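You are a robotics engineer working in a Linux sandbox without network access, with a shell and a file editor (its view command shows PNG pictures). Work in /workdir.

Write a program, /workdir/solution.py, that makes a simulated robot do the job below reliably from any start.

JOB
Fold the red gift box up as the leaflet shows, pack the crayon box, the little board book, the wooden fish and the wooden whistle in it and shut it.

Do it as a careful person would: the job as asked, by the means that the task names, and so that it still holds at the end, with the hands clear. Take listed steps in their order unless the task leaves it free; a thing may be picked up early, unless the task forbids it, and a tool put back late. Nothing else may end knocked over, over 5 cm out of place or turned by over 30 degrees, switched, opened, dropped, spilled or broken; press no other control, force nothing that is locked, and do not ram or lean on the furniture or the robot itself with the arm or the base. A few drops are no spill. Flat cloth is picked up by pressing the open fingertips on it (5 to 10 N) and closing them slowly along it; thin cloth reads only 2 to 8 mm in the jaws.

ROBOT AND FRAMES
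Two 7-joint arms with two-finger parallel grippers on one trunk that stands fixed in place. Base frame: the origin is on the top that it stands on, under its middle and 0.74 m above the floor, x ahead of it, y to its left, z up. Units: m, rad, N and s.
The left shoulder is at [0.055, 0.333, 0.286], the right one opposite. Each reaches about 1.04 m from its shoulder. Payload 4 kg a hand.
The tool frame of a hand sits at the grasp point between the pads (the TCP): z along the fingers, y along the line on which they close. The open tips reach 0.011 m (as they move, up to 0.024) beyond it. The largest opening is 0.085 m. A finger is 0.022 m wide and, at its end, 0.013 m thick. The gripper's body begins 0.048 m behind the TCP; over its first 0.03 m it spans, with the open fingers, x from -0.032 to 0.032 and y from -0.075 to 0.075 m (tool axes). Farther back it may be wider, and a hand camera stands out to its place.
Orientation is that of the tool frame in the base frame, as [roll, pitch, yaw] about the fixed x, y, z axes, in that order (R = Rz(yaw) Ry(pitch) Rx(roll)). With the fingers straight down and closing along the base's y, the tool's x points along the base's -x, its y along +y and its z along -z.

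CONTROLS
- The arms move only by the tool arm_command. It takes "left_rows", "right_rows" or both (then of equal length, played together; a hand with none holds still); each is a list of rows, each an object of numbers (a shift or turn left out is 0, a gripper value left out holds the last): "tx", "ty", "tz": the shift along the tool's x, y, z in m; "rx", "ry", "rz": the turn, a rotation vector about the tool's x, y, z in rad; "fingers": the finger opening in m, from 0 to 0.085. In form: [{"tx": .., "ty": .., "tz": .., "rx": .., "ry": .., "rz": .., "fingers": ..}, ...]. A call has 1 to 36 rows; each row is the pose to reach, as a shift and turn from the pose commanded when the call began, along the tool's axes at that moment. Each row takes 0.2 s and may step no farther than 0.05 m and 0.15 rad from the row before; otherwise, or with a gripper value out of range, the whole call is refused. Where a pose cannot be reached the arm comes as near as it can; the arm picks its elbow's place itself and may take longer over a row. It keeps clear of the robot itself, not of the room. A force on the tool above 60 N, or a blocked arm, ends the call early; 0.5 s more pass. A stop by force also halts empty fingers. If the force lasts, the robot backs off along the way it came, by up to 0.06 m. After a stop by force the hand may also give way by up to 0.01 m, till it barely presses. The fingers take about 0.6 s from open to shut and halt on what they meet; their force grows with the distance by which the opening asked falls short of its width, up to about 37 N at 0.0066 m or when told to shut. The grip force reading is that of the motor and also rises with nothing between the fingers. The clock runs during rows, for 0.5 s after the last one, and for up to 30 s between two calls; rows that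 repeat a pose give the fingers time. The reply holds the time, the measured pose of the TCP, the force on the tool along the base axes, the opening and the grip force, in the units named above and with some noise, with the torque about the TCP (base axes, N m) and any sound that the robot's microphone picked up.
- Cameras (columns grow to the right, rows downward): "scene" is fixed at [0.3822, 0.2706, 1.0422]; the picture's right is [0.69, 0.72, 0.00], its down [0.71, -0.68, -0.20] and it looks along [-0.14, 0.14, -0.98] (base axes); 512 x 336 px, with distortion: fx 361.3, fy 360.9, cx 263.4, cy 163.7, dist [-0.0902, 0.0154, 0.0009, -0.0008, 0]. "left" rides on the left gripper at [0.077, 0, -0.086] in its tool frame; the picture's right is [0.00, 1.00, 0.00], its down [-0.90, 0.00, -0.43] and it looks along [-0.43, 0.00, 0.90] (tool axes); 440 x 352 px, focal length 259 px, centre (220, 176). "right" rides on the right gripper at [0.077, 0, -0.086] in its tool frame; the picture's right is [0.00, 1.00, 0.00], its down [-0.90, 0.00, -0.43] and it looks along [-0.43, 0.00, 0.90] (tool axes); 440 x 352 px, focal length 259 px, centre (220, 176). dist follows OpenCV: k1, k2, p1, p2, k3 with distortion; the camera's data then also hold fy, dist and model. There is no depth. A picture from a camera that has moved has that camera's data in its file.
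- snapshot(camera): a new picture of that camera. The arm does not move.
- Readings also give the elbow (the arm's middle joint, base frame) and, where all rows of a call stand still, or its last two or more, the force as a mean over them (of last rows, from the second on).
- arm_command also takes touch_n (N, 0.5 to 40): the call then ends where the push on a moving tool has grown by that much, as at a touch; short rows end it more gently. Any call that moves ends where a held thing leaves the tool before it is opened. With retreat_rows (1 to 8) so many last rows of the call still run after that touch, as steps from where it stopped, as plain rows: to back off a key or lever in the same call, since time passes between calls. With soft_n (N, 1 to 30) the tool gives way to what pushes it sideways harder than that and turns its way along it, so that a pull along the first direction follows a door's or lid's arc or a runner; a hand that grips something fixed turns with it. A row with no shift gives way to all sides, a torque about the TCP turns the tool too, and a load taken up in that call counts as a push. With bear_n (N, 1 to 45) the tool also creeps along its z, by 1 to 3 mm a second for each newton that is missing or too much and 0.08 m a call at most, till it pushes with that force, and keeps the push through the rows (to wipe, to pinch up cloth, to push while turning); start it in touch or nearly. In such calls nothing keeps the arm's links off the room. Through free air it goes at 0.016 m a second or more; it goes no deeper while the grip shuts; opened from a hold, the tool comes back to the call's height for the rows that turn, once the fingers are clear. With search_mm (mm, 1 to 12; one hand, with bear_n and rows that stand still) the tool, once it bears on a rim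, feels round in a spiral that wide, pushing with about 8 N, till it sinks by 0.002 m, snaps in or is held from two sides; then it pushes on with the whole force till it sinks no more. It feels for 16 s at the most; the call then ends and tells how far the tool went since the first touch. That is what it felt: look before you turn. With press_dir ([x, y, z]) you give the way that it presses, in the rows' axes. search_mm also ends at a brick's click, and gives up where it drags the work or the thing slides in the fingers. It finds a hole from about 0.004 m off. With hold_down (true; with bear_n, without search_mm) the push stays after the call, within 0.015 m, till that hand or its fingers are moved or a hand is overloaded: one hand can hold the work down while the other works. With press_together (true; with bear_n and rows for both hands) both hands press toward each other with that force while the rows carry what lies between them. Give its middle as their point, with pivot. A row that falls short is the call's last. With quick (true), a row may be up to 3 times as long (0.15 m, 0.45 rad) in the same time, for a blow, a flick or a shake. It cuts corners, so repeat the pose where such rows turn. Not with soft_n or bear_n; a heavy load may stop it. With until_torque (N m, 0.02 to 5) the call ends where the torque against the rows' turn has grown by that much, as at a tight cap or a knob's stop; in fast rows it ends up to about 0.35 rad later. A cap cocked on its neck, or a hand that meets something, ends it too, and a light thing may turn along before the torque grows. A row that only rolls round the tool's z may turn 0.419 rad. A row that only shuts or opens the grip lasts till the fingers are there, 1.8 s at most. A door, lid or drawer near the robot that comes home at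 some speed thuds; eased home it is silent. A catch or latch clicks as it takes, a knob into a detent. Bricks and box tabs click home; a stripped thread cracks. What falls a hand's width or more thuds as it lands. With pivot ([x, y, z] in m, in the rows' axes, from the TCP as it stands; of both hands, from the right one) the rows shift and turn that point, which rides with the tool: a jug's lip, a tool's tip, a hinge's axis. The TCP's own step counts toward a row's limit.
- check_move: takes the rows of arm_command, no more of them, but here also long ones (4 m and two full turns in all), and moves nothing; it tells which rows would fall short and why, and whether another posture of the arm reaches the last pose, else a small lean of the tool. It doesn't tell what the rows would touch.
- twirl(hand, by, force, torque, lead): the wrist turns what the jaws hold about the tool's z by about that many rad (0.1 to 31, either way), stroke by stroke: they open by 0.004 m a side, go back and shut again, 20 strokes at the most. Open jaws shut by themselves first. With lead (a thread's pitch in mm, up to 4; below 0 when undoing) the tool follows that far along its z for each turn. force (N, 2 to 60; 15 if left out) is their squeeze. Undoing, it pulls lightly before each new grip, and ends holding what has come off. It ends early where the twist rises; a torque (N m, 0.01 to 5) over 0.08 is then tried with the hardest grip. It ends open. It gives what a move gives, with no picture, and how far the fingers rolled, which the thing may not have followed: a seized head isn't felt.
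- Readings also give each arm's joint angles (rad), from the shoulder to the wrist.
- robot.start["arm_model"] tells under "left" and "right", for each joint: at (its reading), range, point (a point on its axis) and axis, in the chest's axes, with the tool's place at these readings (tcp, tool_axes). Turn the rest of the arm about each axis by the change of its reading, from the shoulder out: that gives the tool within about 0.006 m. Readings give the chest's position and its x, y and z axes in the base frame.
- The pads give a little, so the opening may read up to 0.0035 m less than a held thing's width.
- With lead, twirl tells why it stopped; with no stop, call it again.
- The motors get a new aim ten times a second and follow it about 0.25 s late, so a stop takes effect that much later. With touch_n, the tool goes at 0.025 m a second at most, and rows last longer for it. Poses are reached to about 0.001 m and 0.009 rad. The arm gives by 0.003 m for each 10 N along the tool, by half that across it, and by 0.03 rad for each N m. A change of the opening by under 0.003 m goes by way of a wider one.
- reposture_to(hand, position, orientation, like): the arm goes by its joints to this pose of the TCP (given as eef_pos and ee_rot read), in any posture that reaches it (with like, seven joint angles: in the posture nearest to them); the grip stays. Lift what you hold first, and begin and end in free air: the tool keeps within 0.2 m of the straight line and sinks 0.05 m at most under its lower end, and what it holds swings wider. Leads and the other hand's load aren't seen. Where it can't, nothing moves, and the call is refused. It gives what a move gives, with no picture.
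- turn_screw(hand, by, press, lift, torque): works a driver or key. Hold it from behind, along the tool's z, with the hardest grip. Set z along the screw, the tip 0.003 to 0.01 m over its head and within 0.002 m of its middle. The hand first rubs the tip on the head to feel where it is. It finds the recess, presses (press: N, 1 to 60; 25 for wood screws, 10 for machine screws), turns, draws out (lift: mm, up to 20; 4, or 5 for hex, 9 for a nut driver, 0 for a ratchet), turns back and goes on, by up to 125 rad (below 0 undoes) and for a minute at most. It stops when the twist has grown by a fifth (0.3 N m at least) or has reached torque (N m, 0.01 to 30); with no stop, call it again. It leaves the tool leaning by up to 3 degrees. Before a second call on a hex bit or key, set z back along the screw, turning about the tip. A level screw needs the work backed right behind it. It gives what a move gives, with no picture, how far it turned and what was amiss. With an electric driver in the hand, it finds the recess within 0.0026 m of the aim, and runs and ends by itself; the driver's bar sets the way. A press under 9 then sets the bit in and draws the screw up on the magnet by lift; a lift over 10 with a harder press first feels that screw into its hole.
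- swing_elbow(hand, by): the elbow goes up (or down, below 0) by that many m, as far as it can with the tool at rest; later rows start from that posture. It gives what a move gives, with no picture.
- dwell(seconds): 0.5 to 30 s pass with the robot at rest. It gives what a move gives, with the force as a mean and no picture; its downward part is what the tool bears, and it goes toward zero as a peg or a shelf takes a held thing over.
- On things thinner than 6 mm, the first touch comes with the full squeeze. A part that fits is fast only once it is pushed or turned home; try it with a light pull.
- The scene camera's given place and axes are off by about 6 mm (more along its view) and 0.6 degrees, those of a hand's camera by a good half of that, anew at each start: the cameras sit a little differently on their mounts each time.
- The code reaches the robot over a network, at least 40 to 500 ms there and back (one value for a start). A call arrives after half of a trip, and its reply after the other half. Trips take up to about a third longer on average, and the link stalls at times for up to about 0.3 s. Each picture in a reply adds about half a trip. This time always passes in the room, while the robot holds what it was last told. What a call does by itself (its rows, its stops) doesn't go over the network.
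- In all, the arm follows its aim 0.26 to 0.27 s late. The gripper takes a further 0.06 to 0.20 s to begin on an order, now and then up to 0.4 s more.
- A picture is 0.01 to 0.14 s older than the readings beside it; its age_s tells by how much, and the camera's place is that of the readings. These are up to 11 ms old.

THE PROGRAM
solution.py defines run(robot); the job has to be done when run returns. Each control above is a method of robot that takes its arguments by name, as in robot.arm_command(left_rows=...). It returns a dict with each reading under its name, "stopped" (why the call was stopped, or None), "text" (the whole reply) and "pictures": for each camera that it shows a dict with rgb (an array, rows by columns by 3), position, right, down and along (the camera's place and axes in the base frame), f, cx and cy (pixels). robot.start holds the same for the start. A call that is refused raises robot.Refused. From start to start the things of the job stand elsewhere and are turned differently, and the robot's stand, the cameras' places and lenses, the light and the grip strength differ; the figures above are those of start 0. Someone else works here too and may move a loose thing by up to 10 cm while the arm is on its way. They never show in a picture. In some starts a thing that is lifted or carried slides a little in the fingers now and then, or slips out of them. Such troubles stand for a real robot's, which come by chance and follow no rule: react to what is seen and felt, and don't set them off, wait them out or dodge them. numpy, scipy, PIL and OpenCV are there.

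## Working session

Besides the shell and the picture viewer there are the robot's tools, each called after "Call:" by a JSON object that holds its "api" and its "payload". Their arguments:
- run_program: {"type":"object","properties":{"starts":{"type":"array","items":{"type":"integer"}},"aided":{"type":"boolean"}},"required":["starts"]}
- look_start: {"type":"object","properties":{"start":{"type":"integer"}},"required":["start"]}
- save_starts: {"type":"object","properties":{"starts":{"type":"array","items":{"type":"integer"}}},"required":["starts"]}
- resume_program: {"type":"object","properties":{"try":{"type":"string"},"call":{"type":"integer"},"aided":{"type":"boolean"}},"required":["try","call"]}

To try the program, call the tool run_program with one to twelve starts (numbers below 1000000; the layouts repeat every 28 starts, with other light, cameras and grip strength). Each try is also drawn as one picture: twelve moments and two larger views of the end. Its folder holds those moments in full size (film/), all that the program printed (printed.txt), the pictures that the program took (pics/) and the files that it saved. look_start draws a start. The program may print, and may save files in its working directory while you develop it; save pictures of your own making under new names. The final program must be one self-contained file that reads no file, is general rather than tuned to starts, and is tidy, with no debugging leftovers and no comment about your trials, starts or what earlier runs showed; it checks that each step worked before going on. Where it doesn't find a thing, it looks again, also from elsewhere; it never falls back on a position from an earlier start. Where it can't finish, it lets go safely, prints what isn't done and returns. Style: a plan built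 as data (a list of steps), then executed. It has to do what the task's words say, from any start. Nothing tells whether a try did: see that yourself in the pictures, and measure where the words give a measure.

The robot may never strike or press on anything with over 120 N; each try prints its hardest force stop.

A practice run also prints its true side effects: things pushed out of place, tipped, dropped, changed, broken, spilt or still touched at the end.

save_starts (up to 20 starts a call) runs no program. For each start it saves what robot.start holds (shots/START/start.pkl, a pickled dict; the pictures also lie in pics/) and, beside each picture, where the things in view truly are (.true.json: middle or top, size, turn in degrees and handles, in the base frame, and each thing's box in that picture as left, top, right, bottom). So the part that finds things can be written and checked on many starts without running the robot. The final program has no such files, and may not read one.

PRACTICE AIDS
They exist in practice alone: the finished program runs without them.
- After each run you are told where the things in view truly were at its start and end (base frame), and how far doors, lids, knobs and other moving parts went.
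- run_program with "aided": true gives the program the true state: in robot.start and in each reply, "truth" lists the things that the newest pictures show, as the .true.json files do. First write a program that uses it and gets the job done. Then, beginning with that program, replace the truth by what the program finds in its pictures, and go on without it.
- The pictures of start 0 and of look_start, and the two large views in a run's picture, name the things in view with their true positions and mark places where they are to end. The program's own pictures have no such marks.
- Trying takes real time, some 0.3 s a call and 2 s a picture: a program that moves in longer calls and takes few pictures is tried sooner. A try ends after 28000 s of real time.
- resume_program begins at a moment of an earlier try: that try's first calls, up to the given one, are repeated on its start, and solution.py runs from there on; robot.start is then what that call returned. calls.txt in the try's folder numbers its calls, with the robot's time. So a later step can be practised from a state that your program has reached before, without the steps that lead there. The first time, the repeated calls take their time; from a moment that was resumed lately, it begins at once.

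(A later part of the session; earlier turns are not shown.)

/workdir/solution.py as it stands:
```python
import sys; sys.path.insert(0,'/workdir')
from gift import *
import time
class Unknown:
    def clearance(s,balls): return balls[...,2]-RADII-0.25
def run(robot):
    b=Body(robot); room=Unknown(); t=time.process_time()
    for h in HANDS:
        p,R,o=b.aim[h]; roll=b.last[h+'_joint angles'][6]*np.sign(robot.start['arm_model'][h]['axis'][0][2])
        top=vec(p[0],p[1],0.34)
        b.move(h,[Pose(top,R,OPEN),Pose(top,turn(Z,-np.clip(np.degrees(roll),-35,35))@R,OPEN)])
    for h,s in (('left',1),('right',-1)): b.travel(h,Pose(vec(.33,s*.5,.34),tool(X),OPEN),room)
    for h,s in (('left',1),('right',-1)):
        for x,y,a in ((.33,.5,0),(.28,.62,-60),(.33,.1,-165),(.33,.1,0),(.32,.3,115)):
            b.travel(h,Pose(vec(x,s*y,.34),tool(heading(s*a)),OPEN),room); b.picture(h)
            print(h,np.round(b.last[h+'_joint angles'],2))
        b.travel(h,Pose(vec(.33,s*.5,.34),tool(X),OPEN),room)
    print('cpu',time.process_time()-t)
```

```bash
cd /workdir && ls && cat build.py && cat parts/1_geometry.py parts/2_card.py parts/3_arm.py
```

```text
__pycache__
aid.py
build.py
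card.py
core.py
dev.py
gift.py
kin.py
mock.py
parts
pics
runs
shots
solution.py
start0
strokes.py
t1.py
t2.py
util.py
v
vt.py
import glob,sys
src=''.join(open(f).read() for f in sorted(glob.glob('/workdir/parts/[0-9]*.py'))).rstrip()+'\n'
open('/workdir/gift.py','w').write(src)
if len(sys.argv)>1: open('/workdir/solution.py','w').write(src)
print(len(src.split('\n')),'lines')
"""Fold the red gift box, pack the four toys in it and shut it.

The box is described in its own frame: u to its right, v toward its lid, z up from the table.
Lengths are in metres and angles in degrees unless a name or a comment says otherwise.
"""
from collections import namedtuple

import cv2
import numpy as np
from scipy import ndimage
from scipy.optimize import least_squares
from scipy.sparse import csr_matrix
from scipy.sparse.csgraph import dijkstra
from scipy.spatial import cKDTree
from scipy.spatial.transform import Rotation

# ------------------------------------------------------------------------------------------------ geometry
X, Y, Z = np.eye(3)
HANDS = ("left", "right")
OPEN = 0.085
Pose = namedtuple("Pose", "p R opening")


class Failed(Exception):
    """Something could not be done."""


def vec(*numbers):
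    return np.array(numbers, float)


def norm(v):
    return np.linalg.norm(v, axis=-1)


def unit(v):
    return v / np.maximum(norm(v), 1e-12)[..., None]


def cos(degrees):
    return np.cos(np.radians(degrees))


def sin(degrees):
    return np.sin(np.radians(degrees))


def wrap(degrees):
    return (degrees + 180.0) % 360.0 - 180.0


def heading(degrees):
    return vec(cos(degrees), sin(degrees), 0)


def matrix(vectors):
    """The rotations of rotation vectors (..., 3) in rad."""
    vectors = np.array(vectors, float)
    return Rotation.from_rotvec(vectors.reshape(-1, 3)).as_matrix().reshape(*vectors.shape, 3)


def rotvec(R):
    return Rotation.from_matrix(R).as_rotvec()


def turn(axis, degrees):
    return matrix(np.radians(degrees)[..., None] * axis)


def other(hand):
    return HANDS[1 - HANDS.index(hand)]


def tool(camera_side, toward=X, lean=0.0):
    """Tool axes: the fingers down, the camera on the given side, the wrist then leaned toward a direction."""
    return turn(unit(np.cross(Z, toward)), lean) @ np.stack([camera_side, np.cross(-Z, camera_side), -Z], 1)


def reach(opening):
    """How far the fingertips stand out beyond the TCP."""
    return np.sqrt(0.057 ** 2 - (opening / 2 - 0.0058) ** 2) - 0.0328


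def tips(point, R, opening=0.0, edge=0):
    """The pose with the middle of the fingertips, or their edge on the tool's +x or -x side, at a point."""
    return Pose(point - R @ vec(0.011 * edge, 0, reach(opening)), R, opening)


def shifted(pose, by):
    return pose._replace(p=pose.p + by)


def drawn_back(pose, by):
    return shifted(pose, -by * pose.R[:, 2])


def opened(pose, opening):
    return pose._replace(opening=opening)


def spun(way):
    """The same way with the camera on the other side."""
    return [pose._replace(R=pose.R * vec(-1, -1, 1)) for pose in way]


def arrays(way):
    return np.array([pose.p for pose in way]), np.array([pose.R for pose in way])


def densify(way, step=0.045, angle=0.135):
    """The poses along a way after its first, no farther apart than a step and an angle (rad)."""
    poses = []
    for a, b in zip(way, way[1:]):
        twist = rotvec(a.R.T @ b.R)
        count = max(1, int(np.ceil(max(norm(b.p - a.p) / step, norm(twist) / angle))))
        poses += [Pose(a.p + (b.p - a.p) * t, a.R @ matrix(twist * t), b.opening) for t in np.arange(1, count + 1) / count]
    return poses


class Place:
    """A frame on the table: a thing's middle and its turn."""

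    def __init__(self, x, y, yaw):
        self.numbers = vec(x, y, wrap(yaw))
        self.p, self.R = vec(x, y, 0), turn(Z, yaw)

    def point(self, local):
        return local @ self.R.T + self.p

    def local(self, point):
        return (point - self.p) @ self.R

    def pose(self, pose):
        return Pose(self.point(pose.p), self.R @ pose.R, pose.opening)

    def way(self, poses):
        return [self.pose(pose) for pose in poses]


def at_places(places, points):
    """Points (n, 3) of a thing's frame in the base frame, for each of its places (m, 3)."""
    return points @ np.swapaxes(turn(Z, places[:, 2]), 1, 2) + (places * vec(1, 1, 0))[:, None]


def way_at_places(places, way):
    P, R = arrays(way)
    return at_places(places, P), turn(Z, places[:, 2])[:, None] @ R


# ------------------------------------------------------------------------------------------------ the things
THICK = 0.003
SIDES = (1, -1)
Panel = namedtuple("Panel", "parent hinge axis outline")


def card_panels():
    """The flat card in mm: for each panel its parent, a point on its crease, the way it runs from there, its outline."""
    def mirrored(half):
        return half + [(-u, v) for u, v in half[::-1]]

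    panels = {
        "base": (None, (0, 0), Y, mirrored([(98.2, -59), (98.2, 59)])),
        "front": ("base", (0, -59), -Y, mirrored([(0.1, -107), (7, -109), (13, -117.4), (95, -117.4), (95, -59)])),
        "back": ("base", (0, 59), Y, mirrored([(95, 59), (95, 118)])),
        "lid": ("back", (0, 118), Y, mirrored([(87, 118), (87, 232)])),
        "tuck": ("lid", (0, 232), Y, mirrored([(82, 232), (82, 268), (74.5, 280), (63, 285.3)]))}
    ear = [(95, 62), (149.5, 62), (149.5, 99.5), (126, 113.5), (95, 115)]
    for s in SIDES:
        for name, parent, outline in (
                ("front ear", "front", [(u, -v) for u, v in ear]),
                ("back ear", "back", ear),
                ("wing", "lid", [(87, 121), (104, 128), (121, 144.5), (136.7, 171), (136.7, 208.5), (87, 226)]),
                ("outer", "base", [(98.2, -59.5), (157.2, -59.5), (157.2, 59.5), (98.2, 59.5)]),
                ("top", ("outer", s), [(157.2, -55), (164.2, -55), (164.2, 55), (157.2, 55)]),
                ("inner", ("top", s), [(164.2, -55), (221.3, -53), (221.3, 53), (164.2, 55)])):
            panels[name, s] = parent, (s * outline[0][0], 0), s * X, [(s * u, v) for u, v in outline]
    return {name: Panel(parent, vec(*hinge, 1.5) / 1000, np.cross(run, Z), np.pad(outline, ((0, 0), (0, 1))) / 1000)
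            for name, (parent, hinge, run, outline) in panels.items()}


def rim(outline, spacing):
    """Points along a flat outline, and the outward normal at each."""
    points, normals = [], []
    ahead = np.roll(outline, -1, 0)
    sense = np.sign(np.cross(outline, ahead)[:, 2].sum())
    for a, b in zip(outline, ahead):
        count = int(np.ceil(norm(b - a) / spacing))
        points += [a + (b - a) * (k + 0.5) / count for k in range(count)]
        normals += [sense * np.cross(unit(b - a), Z)] * count
    return np.array(points), np.array(normals)


def surface(outline, spacing):
    """Points spread evenly over a flat outline."""
    low, high = outline.min(0), outline.max(0)
    counts = np.ceil((high - low)[:2] / spacing).astype(int)
    cells = np.indices(counts).reshape(2, -1).T
    points = low[:2] + (cells + 0.5) / counts * (high - low)[:2]
    inside = [cv2.pointPolygonTest(np.float32(outline[:, :2]), tuple(point), False) >= 0 for point in points]
    return np.pad(points[inside], ((0, 0), (0, 1)))


CARD = card_panels()
CREASES = [name for name in CARD if name != "base"]
RIMS = {name: rim(panel.outline, 0.007) for name, panel in CARD.items()}
SURFACES = {name: surface(panel.outline, 0.02) for name, panel in CARD.items()}


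def folded(angles):
    """Each panel's turn and shift in the box's frame, with the creases bent by these angles."""
    bends = matrix([CARD[name].axis * np.radians(angles.get(name, 0.0)) for name in CREASES])
    frames = {"base": (np.eye(3), np.zeros(3))}
    for name, bend in zip(CREASES, bends):
        R, p = frames[CARD[name].parent]
        frames[name] = R @ bend, R @ (CARD[name].hinge - bend @ CARD[name].hinge) + p
    return frames


def card_points(angles, rims=True):
    """Points on the folded card in the box's frame."""
    return np.concatenate([(np.r_[SURFACES[name], RIMS[name][0][::2]] if rims else SURFACES[name]) @ R.T + p
                           for name, (R, p) in folded(angles).items()])


TOY_HEIGHT = 0.017
Toy = namedtuple("Toy", "hues outline width")


def toy(hues, half):
    """A toy by its range of hues and half of its outline in mm: x along it, y across it, 0 where it is gripped."""
    outline = np.pad(half + [(x, -y) for x, y in half[::-1]], ((0, 0), (0, 1))) / 1000
    return Toy(hues, outline, 2 * outline[:, 1].max())


TOYS = {"crayon box": toy((38, 62), [(-39, 23), (39, 23)]),
        "board book": toy((190, 240), [(-27, 27), (27, 27)]),
        "wooden fish": toy((13, 35), [(-39, 14), (-24, 6), (-12, 15), (2, 18), (15, 15), (27, 4)]),
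        "wooden whistle": toy((95, 170), [(-41, 10), (41, 10)])}


# ------------------------------------------------------------------------------------------------ the arms
UPPER_ARM, FOREARM, WRIST = 0.421, 0.3144, 0.3095
PILLAR_RADIUS, BASE_RADIUS = 0.045, 0.06
HAND_BALLS = np.array([  # tool x, y, z and radius
    [0, 0, -0.005, 0.026], [0, 0.05, -0.02, 0.02], [0, -0.05, -0.02, 0.02], [0, 0.055, -0.055, 0.024],
    [0, -0.055, -0.055, 0.024], [0, 0.055, -0.085, 0.024], [0, -0.055, -0.085, 0.024], [0, 0, -0.075, 0.04],
    [0, 0, -0.12, 0.045], [0, 0, -0.17, 0.046], [0, 0, -0.22, 0.046], [0, 0, -0.27, 0.05], [0.077, 0, -0.1, 0.026],
    [0.06, 0.025, -0.165, 0.025], [0.06, -0.025, -0.165, 0.025], [-0.042, 0, -0.105, 0.026]])
FORE_BALLS, UPPER_BALLS = np.linspace(0, 1, 6), vec(0.85, 0.65, 0.45, 0.25)
RADII = np.r_[HAND_BALLS[:, 3], np.full(len(FORE_BALLS) + len(UPPER_BALLS), 0.056)]
OUTER = len(HAND_BALLS) + 3  # the balls of the hand, the wrist and half of the forearm


class Arm:
    """One arm with its elbow up: what it reaches and where its links then are."""

    def __init__(self, start, hand):
        model, chest = start["arm_model"][hand], np.array(start["chest axes"]).T
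        foot, shoulder = (chest @ point + start["chest position"] for point in model["point"][:2])
        self.shoulder = vec(foot[0], foot[1], shoulder[2])
        self.limit = np.array(model["range"])[:, 1]

    def posture(self, P, R):
        """Joint angles (rad), elbow and wrist for tool poses P (..., 3) and R (..., 3, 3)."""
        wrist = P - WRIST * R[..., 2]
        d, along = norm(wrist - self.shoulder), unit(wrist - self.shoulder)
        side = unit(np.cross(Z, along))
        c = np.clip((UPPER_ARM ** 2 + d ** 2 - FOREARM ** 2) / (2 * UPPER_ARM * d), -1, 1)[..., None]
        upper = c * along + np.sqrt(1 - c ** 2) * np.cross(along, side)
        elbow = self.shoulder + UPPER_ARM * upper
        fore, ahead = unit(wrist - elbow), np.cross(side, Z)
        M = np.stack([np.cross(side, fore), side, fore], -2) @ R
        bend = (d ** 2 - UPPER_ARM ** 2 - FOREARM ** 2) / (2 * UPPER_ARM * FOREARM)
        joints = [np.arctan2(ahead[..., 1], ahead[..., 0]), np.arctan2((upper * ahead).sum(-1), upper[..., 2]), 0 * d,
                  np.arccos(np.clip(bend, -1, 1)), np.arctan2(M[..., 1, 2], M[..., 0, 2]),
                  np.arccos(np.clip(M[..., 2, 2], -1, 1)), np.arctan2(M[..., 2, 1], M[..., 2, 0])]
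        return np.stack(joints, -1), elbow, wrist

    def balls(self, P, R, elbow):
        """The centres (..., n, 3) of the balls that cover the hand and the links."""
        wrist = P - WRIST * R[..., 2]
        links = [wrist + (elbow - wrist) * t for t in FORE_BALLS]
        links += [self.shoulder + (elbow - self.shoulder) * t for t in UPPER_BALLS]
        hand = P[..., None, :] + HAND_BALLS[:, :3] @ np.swapaxes(R, -1, -2)
        return np.concatenate([hand, np.stack(links, -2)], -2)

    def along(self, P, R):
        """At each pose of ways (..., n, 3): the slack (rad) to joint limits and singular postures, and the balls."""
        joints, elbow, _ = self.posture(P, R)
        slack = np.minimum((self.limit - np.abs(joints)).min(-1), np.minimum(joints[..., 3] - 0.3, joints[..., 5] - 0.1))
        jump = np.abs(np.diff(joints, axis=-2, prepend=joints[..., :1, :])).max(-1)
        return np.where(jump > 3.2, -1.0, slack), self.balls(P, R, elbow)

    def from_trunk(self, balls):
        """How far each ball is from the pillar and from the bases of the arms."""
        def post(x, y, radius):
            return norm(balls[..., :2] - (x, y)) - RADII - radius
        own = post(*self.shoulder[:2], BASE_RADIUS)
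        own[..., OUTER:] = np.inf
        return np.minimum.reduce([own, post(0, 0, PILLAR_RADIUS), post(self.shoulder[0], -self.shoulder[1], BASE_RADIUS)])

    def chart(self, pose):
        """Six numbers in which straight lines suit the arm: the lean, the roll, and the wrist's place round the base."""
        joints, _, wrist = self.posture(pose.p, pose.R)
        local = matrix(-joints[0] * Z) @ pose.R
        lean = unit(np.cross(-Z, local[:, 2])) * np.arccos(np.clip(-local[2, 2], -1, 1))
        camera = matrix(-lean) @ local[:, 0]
        roll = np.arctan2(camera[1], camera[0])
        roll += 2 * np.pi * np.round((joints[6] - roll) / (2 * np.pi))
        return vec(lean[0], lean[1], roll, norm((wrist - self.shoulder)[:2]), joints[0], pose.p[2])

    def charted(self, chart):
        """The tool poses for numbers (..., 6) of the chart."""
        swing = matrix(chart[..., 4:5] * Z)
        R = swing @ matrix(chart[..., :3] * vec(1, 1, 0)) @ matrix(chart[..., 2:3] * Z) @ tool(X)
        P = self.shoulder + chart[..., 3:4] * swing[..., 0] + WRIST * R[..., 2]
        P[..., 2] = chart[..., 5]
        return P, R


def gap(a, b):
    """How far each ball (..., n, 3) of one arm is from the other arm's."""
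    square = (a ** 2).sum(-1)[..., :, None] + (b ** 2).sum(-1)[..., None, :] - 2 * a @ np.swapaxes(b, -1, -2)
    return (np.sqrt(np.maximum(square, 0)) - RADII).min(-1) - RADII
```

```bash
cd /workdir && cat parts/4_body.py parts/5_sight.py
```

```text
# ------------------------------------------------------------------------------------------------ moving
class Body:
    """The two hands, moved along ways of poses in the base frame."""

    def __init__(self, robot):
        self.robot, self.last = robot, robot.start
        self.arm = {hand: Arm(robot.start, hand) for hand in HANDS}
        self.aim = {hand: self.pose(hand) for hand in HANDS}
        self.dice = np.random.default_rng(0)
        self.clicks = 0

    def call(self, name, **arguments):
        try:
            reply = getattr(self.robot, name)(**arguments)
        except self.robot.Refused as refusal:
            raise Failed(f"{name} was refused: {refusal}")
        if "left_eef_pos" in reply:
            self.last = reply
        self.clicks += reply["text"].count("click")
        return reply

    def pose(self, hand):
        R = Rotation.from_euler("xyz", self.last[hand + "_ee_rot"]).as_matrix()
        return Pose(vec(*self.last[hand + "_eef_pos"]), R, min(max(self.opening(hand), 0.0), OPEN))

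    def force(self, hand):
        return vec(*self.last[hand + "_contact_force"])

    def opening(self, hand):
        return self.last[hand + "_opening"]

    def balls(self, hand):
        return self.arm[hand].balls(*self.pose(hand)[:2], vec(*self.last[hand + "_elbow"]))

    def miss(self, hand, pose):
        now = self.pose(hand)
        return max(norm(now.p - pose.p), 0.1 * norm(rotvec(now.R.T @ pose.R)))

    def wait(self, seconds):
        self.call("dwell", seconds=float(seconds))

    def picture(self, hand):
        return self.call("snapshot", camera=hand)["pictures"][hand]

    def play(self, hand, poses, **options):
        """One call with a row for each pose. Gives why it was stopped, or None."""
        p, R, _ = self.aim[hand]
        names = ("tx", "ty", "tz", "rx", "ry", "rz", "fingers")
        rows = [dict(zip(names, map(float, [*(R.T @ (q - p)), *rotvec(R.T @ Q), opening]))) for q, Q, opening in poses]
        stopped = self.call("arm_command", **{hand + "_rows": rows}, **options)["stopped"]
        giving_way = norm(self.force(hand)) > 2.5 and self.miss(hand, poses[-1]) < 0.02 and not stopped and not options
        self.aim[hand] = poses[-1] if giving_way else opened(self.pose(hand), poses[-1].opening)
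        return stopped

    def move(self, hand, way, step=0.045, carrying=False):
        """Follow a way. The fingers leaving the card also stops a call; unless something is carried, go on then."""
        todo = densify([self.aim[hand], *way], step)
        for _ in range(30):
            todo = densify([self.aim[hand], todo[0]]) + todo[1:]
            part, todo = todo[:36], todo[36:]
            stopped = self.play(hand, part)
            if stopped and (carrying or "left the tool" not in stopped):
                raise Failed(f"the {hand} hand was stopped: {stopped}")
            if stopped:
                todo = part[int(np.argmin([self.miss(hand, pose) for pose in part])):] + todo
            if not todo:
                return
        raise Failed(f"the {hand} hand kept being stopped")

    def grip(self, hand, opening):
        """Gives the opening at which the fingers came to rest."""
        self.play(hand, [opened(self.aim[hand], opening)])
        return self.opening(hand)

    def feel(self, hand, pose, newtons, step=0.004):
        """Go toward a pose until something is touched. Gives where that was, or None."""
        touched = self.play(hand, densify([self.aim[hand], pose], step)[:36], touch_n=newtons)
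        return self.pose(hand) if touched else None

    def press(self, hand, pose, newtons):
        """Set the fingertips down at a pose and keep them pressed there."""
        self.move(hand, [shifted(pose, 0.004 * Z)])
        self.move(hand, [shifted(pose, -0.002 * Z)] * 2, step=0.004)
        self.play(hand, [self.aim[hand]] * 4, bear_n=newtons, hold_down=True, press_dir=(pose.R.T @ -Z).tolist())
        if self.force(hand)[2] < 0.5 * newtons or self.miss(hand, pose) > 0.008:
            raise Failed("the holding hand did not come to bear on the card")

    def route(self, hand, goal, room, carrying):
        """The best of many ways through the air to a pose, or None where all of them touch something."""
        arm, standing = self.arm[hand], self.balls(other(hand))
        ends = np.array([arm.chart(self.aim[hand]), arm.chart(goal)])
        best = np.inf, None, False
        centre, t = ends, np.linspace(0, 1, 12, endpoint=False)[:, None]
        for spread in (0.15, 0.6, 1.2, 0.4, 0.2):
            chance = self.dice.random((80, 2, 2))
            vias = centre + spread * self.dice.normal(size=(80, 2, 6)) * (0.1, 0.1, 0.4, 0.05, 0.2, 0.04)
            if centre is ends:
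                vias[..., :2] *= 1 - min(spread, 1) * chance[..., :1]
                vias[..., 5] = np.maximum(ends[:, 5], 0.38 * chance[:, :1, 1])
                vias[0] = ends
            corners = np.concatenate([np.tile(ends[0], (80, 1, 1)), vias, np.tile(ends[1], (80, 1, 1))], 1)
            lines = corners[:, :-1, None] + np.diff(corners, axis=1)[:, :, None] * t
            P, R = arm.charted(np.concatenate([lines.reshape(80, -1, 6), corners[:, -1:]], 1))
            slack, balls = arm.along(P, R)
            free = np.minimum.reduce([gap(balls, standing) - 0.005, arm.from_trunk(balls), room.clearance(balls)])
            near_ends = [free[:, [k]] + 0.3 * norm(balls - balls[:, [k]]) for k in (0, -1)]
            tight = np.maximum(np.minimum(0.04, np.minimum(*near_ends)) - free, 0).max((1, 2))
            strained = np.maximum(np.minimum(0.5, slack[:, [0, -1]].min()) - slack, 0).max(1)
            cost = norm(np.diff(balls[:, :, [0, 1, 12]], axis=1)).mean(-1).sum(1) + 25 * tight + strained
            if carrying:
                cost += 10 * np.maximum(0.07 - room.inside(P), 0).mean(1) + P[..., 2].max(1)
            safe = (free > np.minimum(free[:, [0, -1]].min(1, keepdims=True), 0.004) - 0.004).all((1, 2))
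            safe &= slack.min(1) > min(0.05, slack[:, [0, -1]].min()) - 0.01
            k = np.argmin(cost + 10 * ~safe)
            if cost[k] + 10 * ~safe[k] < best[0]:
                best = cost[k] + 10 * ~safe[k], [Pose(p, Q, goal.opening) for p, Q in zip(P[k], R[k])], safe[k]
                chosen, easy = vias[k], safe[k] and tight[k] < 0.004 and strained[k] < 0.1 and not carrying
            if easy:
                break
            centre = chosen if spread != 0.15 and (best[2] or spread > 1) else ends
        return best[1] if best[2] else None

    def travel(self, hand, goal, room, carrying=False):
        if self.miss(hand, goal) > 0.004:
            way = self.route(hand, goal, room, carrying)
            if way is None:
                raise Failed(f"no free way for the {hand} hand")
            self.move(hand, thinned(way), carrying=carrying)
        if self.miss(hand, goal) > 0.003 or self.aim[hand].opening != goal.opening:
            self.move(hand, [goal], carrying=carrying)
        if self.miss(hand, goal) > 0.005:
            raise Failed(f"the {hand} hand did not get to its place")


def thinned(way):
    """A way without the poses that lie much closer together than a row's step."""
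    kept = [way[0]]
    for pose in way[1:-1]:
        if norm(pose.p - kept[-1].p) > 0.025 or norm(rotvec(kept[-1].R.T @ pose.R)) > 0.09:
            kept.append(pose)
    return kept[1:] + [way[-1]]


# ------------------------------------------------------------------------------------------------ seeing
LENS_DOUBT = vec(0.004, 0.004, 0.005, 0.008, 0.008, 0.008, 0.02)  # a hand camera's shift, turn (rad) and scale


def disk(radius):
    return cv2.getStructuringElement(cv2.MORPH_ELLIPSE, (2 * radius + 1, 2 * radius + 1))


def morph(mask, operation, radius):
    return cv2.morphologyEx(mask.astype(np.uint8), operation, disk(radius)) > 0


class Picture:
    """A hand camera's picture, its pixels sorted by what they show."""

    def __init__(self, data, lens, robot_balls, robot_radii):
        self.lens, self.position, self.f = lens, vec(*data["position"]), data["f"]
        self.axes, self.centre = np.array([data["right"], data["down"], data["along"]]).T, vec(data["cx"], data["cy"])
        rgb = cv2.GaussianBlur(np.float32(data["rgb"]), (0, 0), 0.7) + 4
        tint = rgb / rgb.mean(-1, keepdims=True)
        pale = (np.ptp(tint, axis=-1) < 0.3) & (rgb.mean(-1) > 70)
        if pale.mean() > 0.03:
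            rgb /= np.median(tint[pale], 0).astype(np.float32)
        self.hue, self.saturation, value = np.moveaxis(cv2.cvtColor(rgb, cv2.COLOR_RGB2HSV), -1, 0)
        self.seen = ~self.robot_mask((value < 62) & (self.saturation < 0.35), robot_balls, robot_radii)
        self.floor = self.coloured((14, 45))
        self.plain = (self.saturation < 0.2) & (cv2.morphologyEx(np.log(value), cv2.MORPH_GRADIENT, disk(1)) < 0.13)
        red = (rgb[..., 0] - 2 * rgb[..., 1] + rgb[..., 2]) / rgb.sum(-1) > 0.17
        gaps, _ = ndimage.label(~red)
        self.card = red | (np.bincount(gaps.ravel()) < 500)[gaps]
        beyond = ndimage.distance_transform_edt(~self.card) - ndimage.distance_transform_edt(self.card)
        self.beyond = cv2.GaussianBlur(beyond - 0.5 * np.sign(beyond), (0, 0), 0.8)

    def robot_mask(self, dark, balls, radii):
        dark[:int(self.centre[1])] = False
        mask = morph(morph(dark, cv2.MORPH_OPEN, 2), cv2.MORPH_DILATE, 9).astype(np.uint8)
        ring = np.array([heading(angle) for angle in range(0, 360, 30)])
        for ball, radius in zip(balls, radii):
            sight = unit(ball - self.position)
            if (ball - self.position) @ self.axes[:, 2] > 1.5 * radius:
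                side = unit(np.cross(sight, self.axes[:, 1]))
                outline = self.pixels(ball + 1.15 * radius * ring @ np.array([side, np.cross(sight, side), sight]))
                cv2.fillConvexPoly(mask, np.int32(outline), 1)
        return mask > 0

    def coloured(self, hues):
        return (self.hue > hues[0]) & (self.hue < hues[1]) & (self.saturation > 0.27)

    def pixels(self, points):
        local = ((points - self.position) @ self.axes - self.lens[:3]) @ matrix(self.lens[3:6])
        return self.centre + self.f * (1 + self.lens[6]) * local[..., :2] / np.maximum(local[..., 2:], 1e-3)

    def at(self, image, pixels):
        """A mask's values at pixels, and False outside the picture."""
        column, row = np.moveaxis(np.round(pixels).astype(int), -1, 0)
        inside = (column >= 2) & (column < image.shape[1] - 2) & (row >= 2) & (row < image.shape[0] - 2)
        return image[row * inside, column * inside] & inside

    def faces(self, place, angles):
        """Each panel's turn and shift in the base frame, for the one of its two faces that this picture shows."""
        faces = {}
        for name, (R, p) in folded(angles).items():
            R, p = place.R @ R, place.point(p)
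            faces[name] = R, p + THICK * R[:, 2] * ((self.position - p) @ R[:, 2] > 0)
        return faces

    def silhouette(self, faces):
        mask = np.zeros(self.card.shape, np.uint8)
        for name, (R, p) in faces.items():
            cv2.fillPoly(mask, [np.int32(np.clip(self.pixels(CARD[name].outline @ R.T + p), -4000, 4000) * 16)], 1, shift=4)
        return mask > 0

    def contour(self, place, angles):
        """For each panel, the points of its rim that lie on the card's silhouette and in plain view."""
        faces = self.faces(place, angles)
        outside = ~morph(self.silhouette(faces), cv2.MORPH_CLOSE, 2) & self.seen
        chosen = {}
        for name, (R, p) in faces.items():
            points, normals = RIMS[name]
            pixels = self.pixels(points @ R.T + p)
            outward = unit(self.pixels((points + 0.001 * normals) @ R.T + p) - pixels)
            chosen[name] = points[self.at(self.seen, pixels - 3 * outward) & self.at(outside, pixels + 2.5 * outward)]
        return chosen

    def errors(self, place, angles, contour):
        """How many pixels the contour's points lie beyond the red that the picture shows."""
        points = np.concatenate([contour[name] @ R.T + p for name, (R, p) in self.faces(place, angles).items()])
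        return ndimage.map_coordinates(self.beyond, self.pixels(points).T[::-1], order=1, mode="nearest")


def share(pictures, points, masks):
    """At each point, the share of the pictures with it in view in which it lies on the mask; and their number."""
    hits, views = np.zeros(points.shape[:-1]), np.zeros(points.shape[:-1])
    for picture, mask in zip(pictures, masks):
        pixels = picture.pixels(points)
        hits += picture.at(mask & picture.seen, pixels)
        views += picture.at(picture.seen, pixels)
    return hits / np.maximum(views, 1), views


def search_card(pictures, near, radius, angles):
    """The place within a radius of a point at which the card covers the most red and the least else."""
    steps = np.arange(-radius, radius + 0.001, 0.02)
    places = np.array([(near[0] + x, near[1] + y, yaw) for x in steps for y in steps for yaw in range(0, 360, 10)])
    red, views = share(pictures, at_places(places, card_points(angles, rims=False)[::2]), [p.card for p in pictures])
    return Place(*places[np.argmax(((red - 0.4) * (views > 0)).sum(1))])


def fit_card(pictures, place, angles, doubts, lenses=(), place_doubt=0.05):
    """Bring the card's silhouette onto the pictures by its place, the angles in doubt and any lenses given.

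    Gives the place, the angles and the share of the silhouette that then lies on an edge of the red.
    """
    first = np.r_[place.numbers, [angles.get(name, 0.0) for name in doubts], np.ravel(lenses)]
    doubt = np.r_[place_doubt, place_doubt, 400 * place_doubt, list(doubts.values()), np.tile(LENS_DOUBT, len(lenses))]

    def unpack(offsets):
        numbers = first + offsets * doubt
        for lens, values in zip(lenses, numbers[3 + len(doubts):].reshape(-1, 7)):
            lens[:] = values
        return Place(*numbers[:3]), {**angles, **dict(zip(doubts, numbers[3:]))}

    def errors(offsets):
        state = unpack(offsets)
        return np.concatenate([picture.errors(*state, contour) for picture, contour in zip(pictures, contours)])

    offsets = np.zeros(len(first))
    for scale in (14, 10, 7, 5, 3.5, 2.5, 2, 1.5, 1.2, 1, 1):
        state = unpack(offsets)
        contours = [picture.contour(*state) for picture in pictures]
        error = errors(offsets)
        slope = np.array([(errors(offsets + step) - error) / 0.01 for step in 0.01 * np.eye(len(first))]).T
        weight = 0.25 / scale / (1 + (error / (1.5 * scale)) ** 2) ** 2
        offsets -= np.linalg.solve(slope.T * weight @ slope + np.eye(len(first)), slope.T * weight @ error + offsets)
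    error = errors(offsets)
    return *unpack(offsets), (np.abs(error) < 2.5).sum() / max(len(error), 25)


def mismatch(pictures, place, angles):
    """How many pixels are red and not the card's, or the card's and not red."""
    return sum(morph((picture.silhouette(picture.faces(place, angles)) != picture.card) & picture.seen, cv2.MORPH_OPEN, 1).sum()
               for picture in pictures)


def grid(low, high, cell, z=0.0):
    """The points (rows along x, columns along y, 3) of a level grid."""
    xs, ys = (np.arange(low[k], high[k], cell) for k in (0, 1))
    return np.stack(np.broadcast_arrays(xs[:, None], ys[None], z), -1)


def stamp(outline, yaw, cell, half):
    """A flat outline, turned, as a mask of 2 * half + 1 cells each way."""
    mask = np.zeros((2 * half + 1, 2 * half + 1), np.uint8)
    corners = (outline @ turn(Z, yaw).T)[:, 1::-1] / cell + half
    return cv2.fillPoly(mask, [np.int32(np.round(corners * 16))], 1, shift=4) > 0


def search_toy(pictures, name, points, handicap=0.0, turn_step=4):
    """The place on a grid where a toy's outline is best filled with its colour and ringed with none; and how well."""
    cell = points[1, 0, 0] - points[0, 0, 0]
    colour = np.float32(share(pictures, points, [picture.coloured(TOYS[name].hues) for picture in pictures])[0])
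    gay = np.float32(share(pictures, points, [picture.coloured((13, 300)) for picture in pictures])[0])
    best = -np.inf, None
    for yaw in range(0, 360, turn_step):
        inside = stamp(TOYS[name].outline, yaw, cell, int(0.06 / cell))
        ring = morph(inside, cv2.MORPH_DILATE, int(round(0.008 / cell))) & ~inside
        within, around = np.float32(inside / inside.sum()), np.float32(ring / ring.sum())
        own = cv2.filter2D(colour, -1, within - around, borderType=cv2.BORDER_CONSTANT)
        solid = cv2.filter2D(gay, -1, within - around, borderType=cv2.BORDER_CONSTANT)
        score = np.minimum(0.4 * own + 0.6 * solid, 2 * own) - handicap
        if score.max() > best[0]:
            best = score.max(), Place(*points.reshape(-1, 3)[np.argmax(score), :2], yaw)
    return best[::-1]
```

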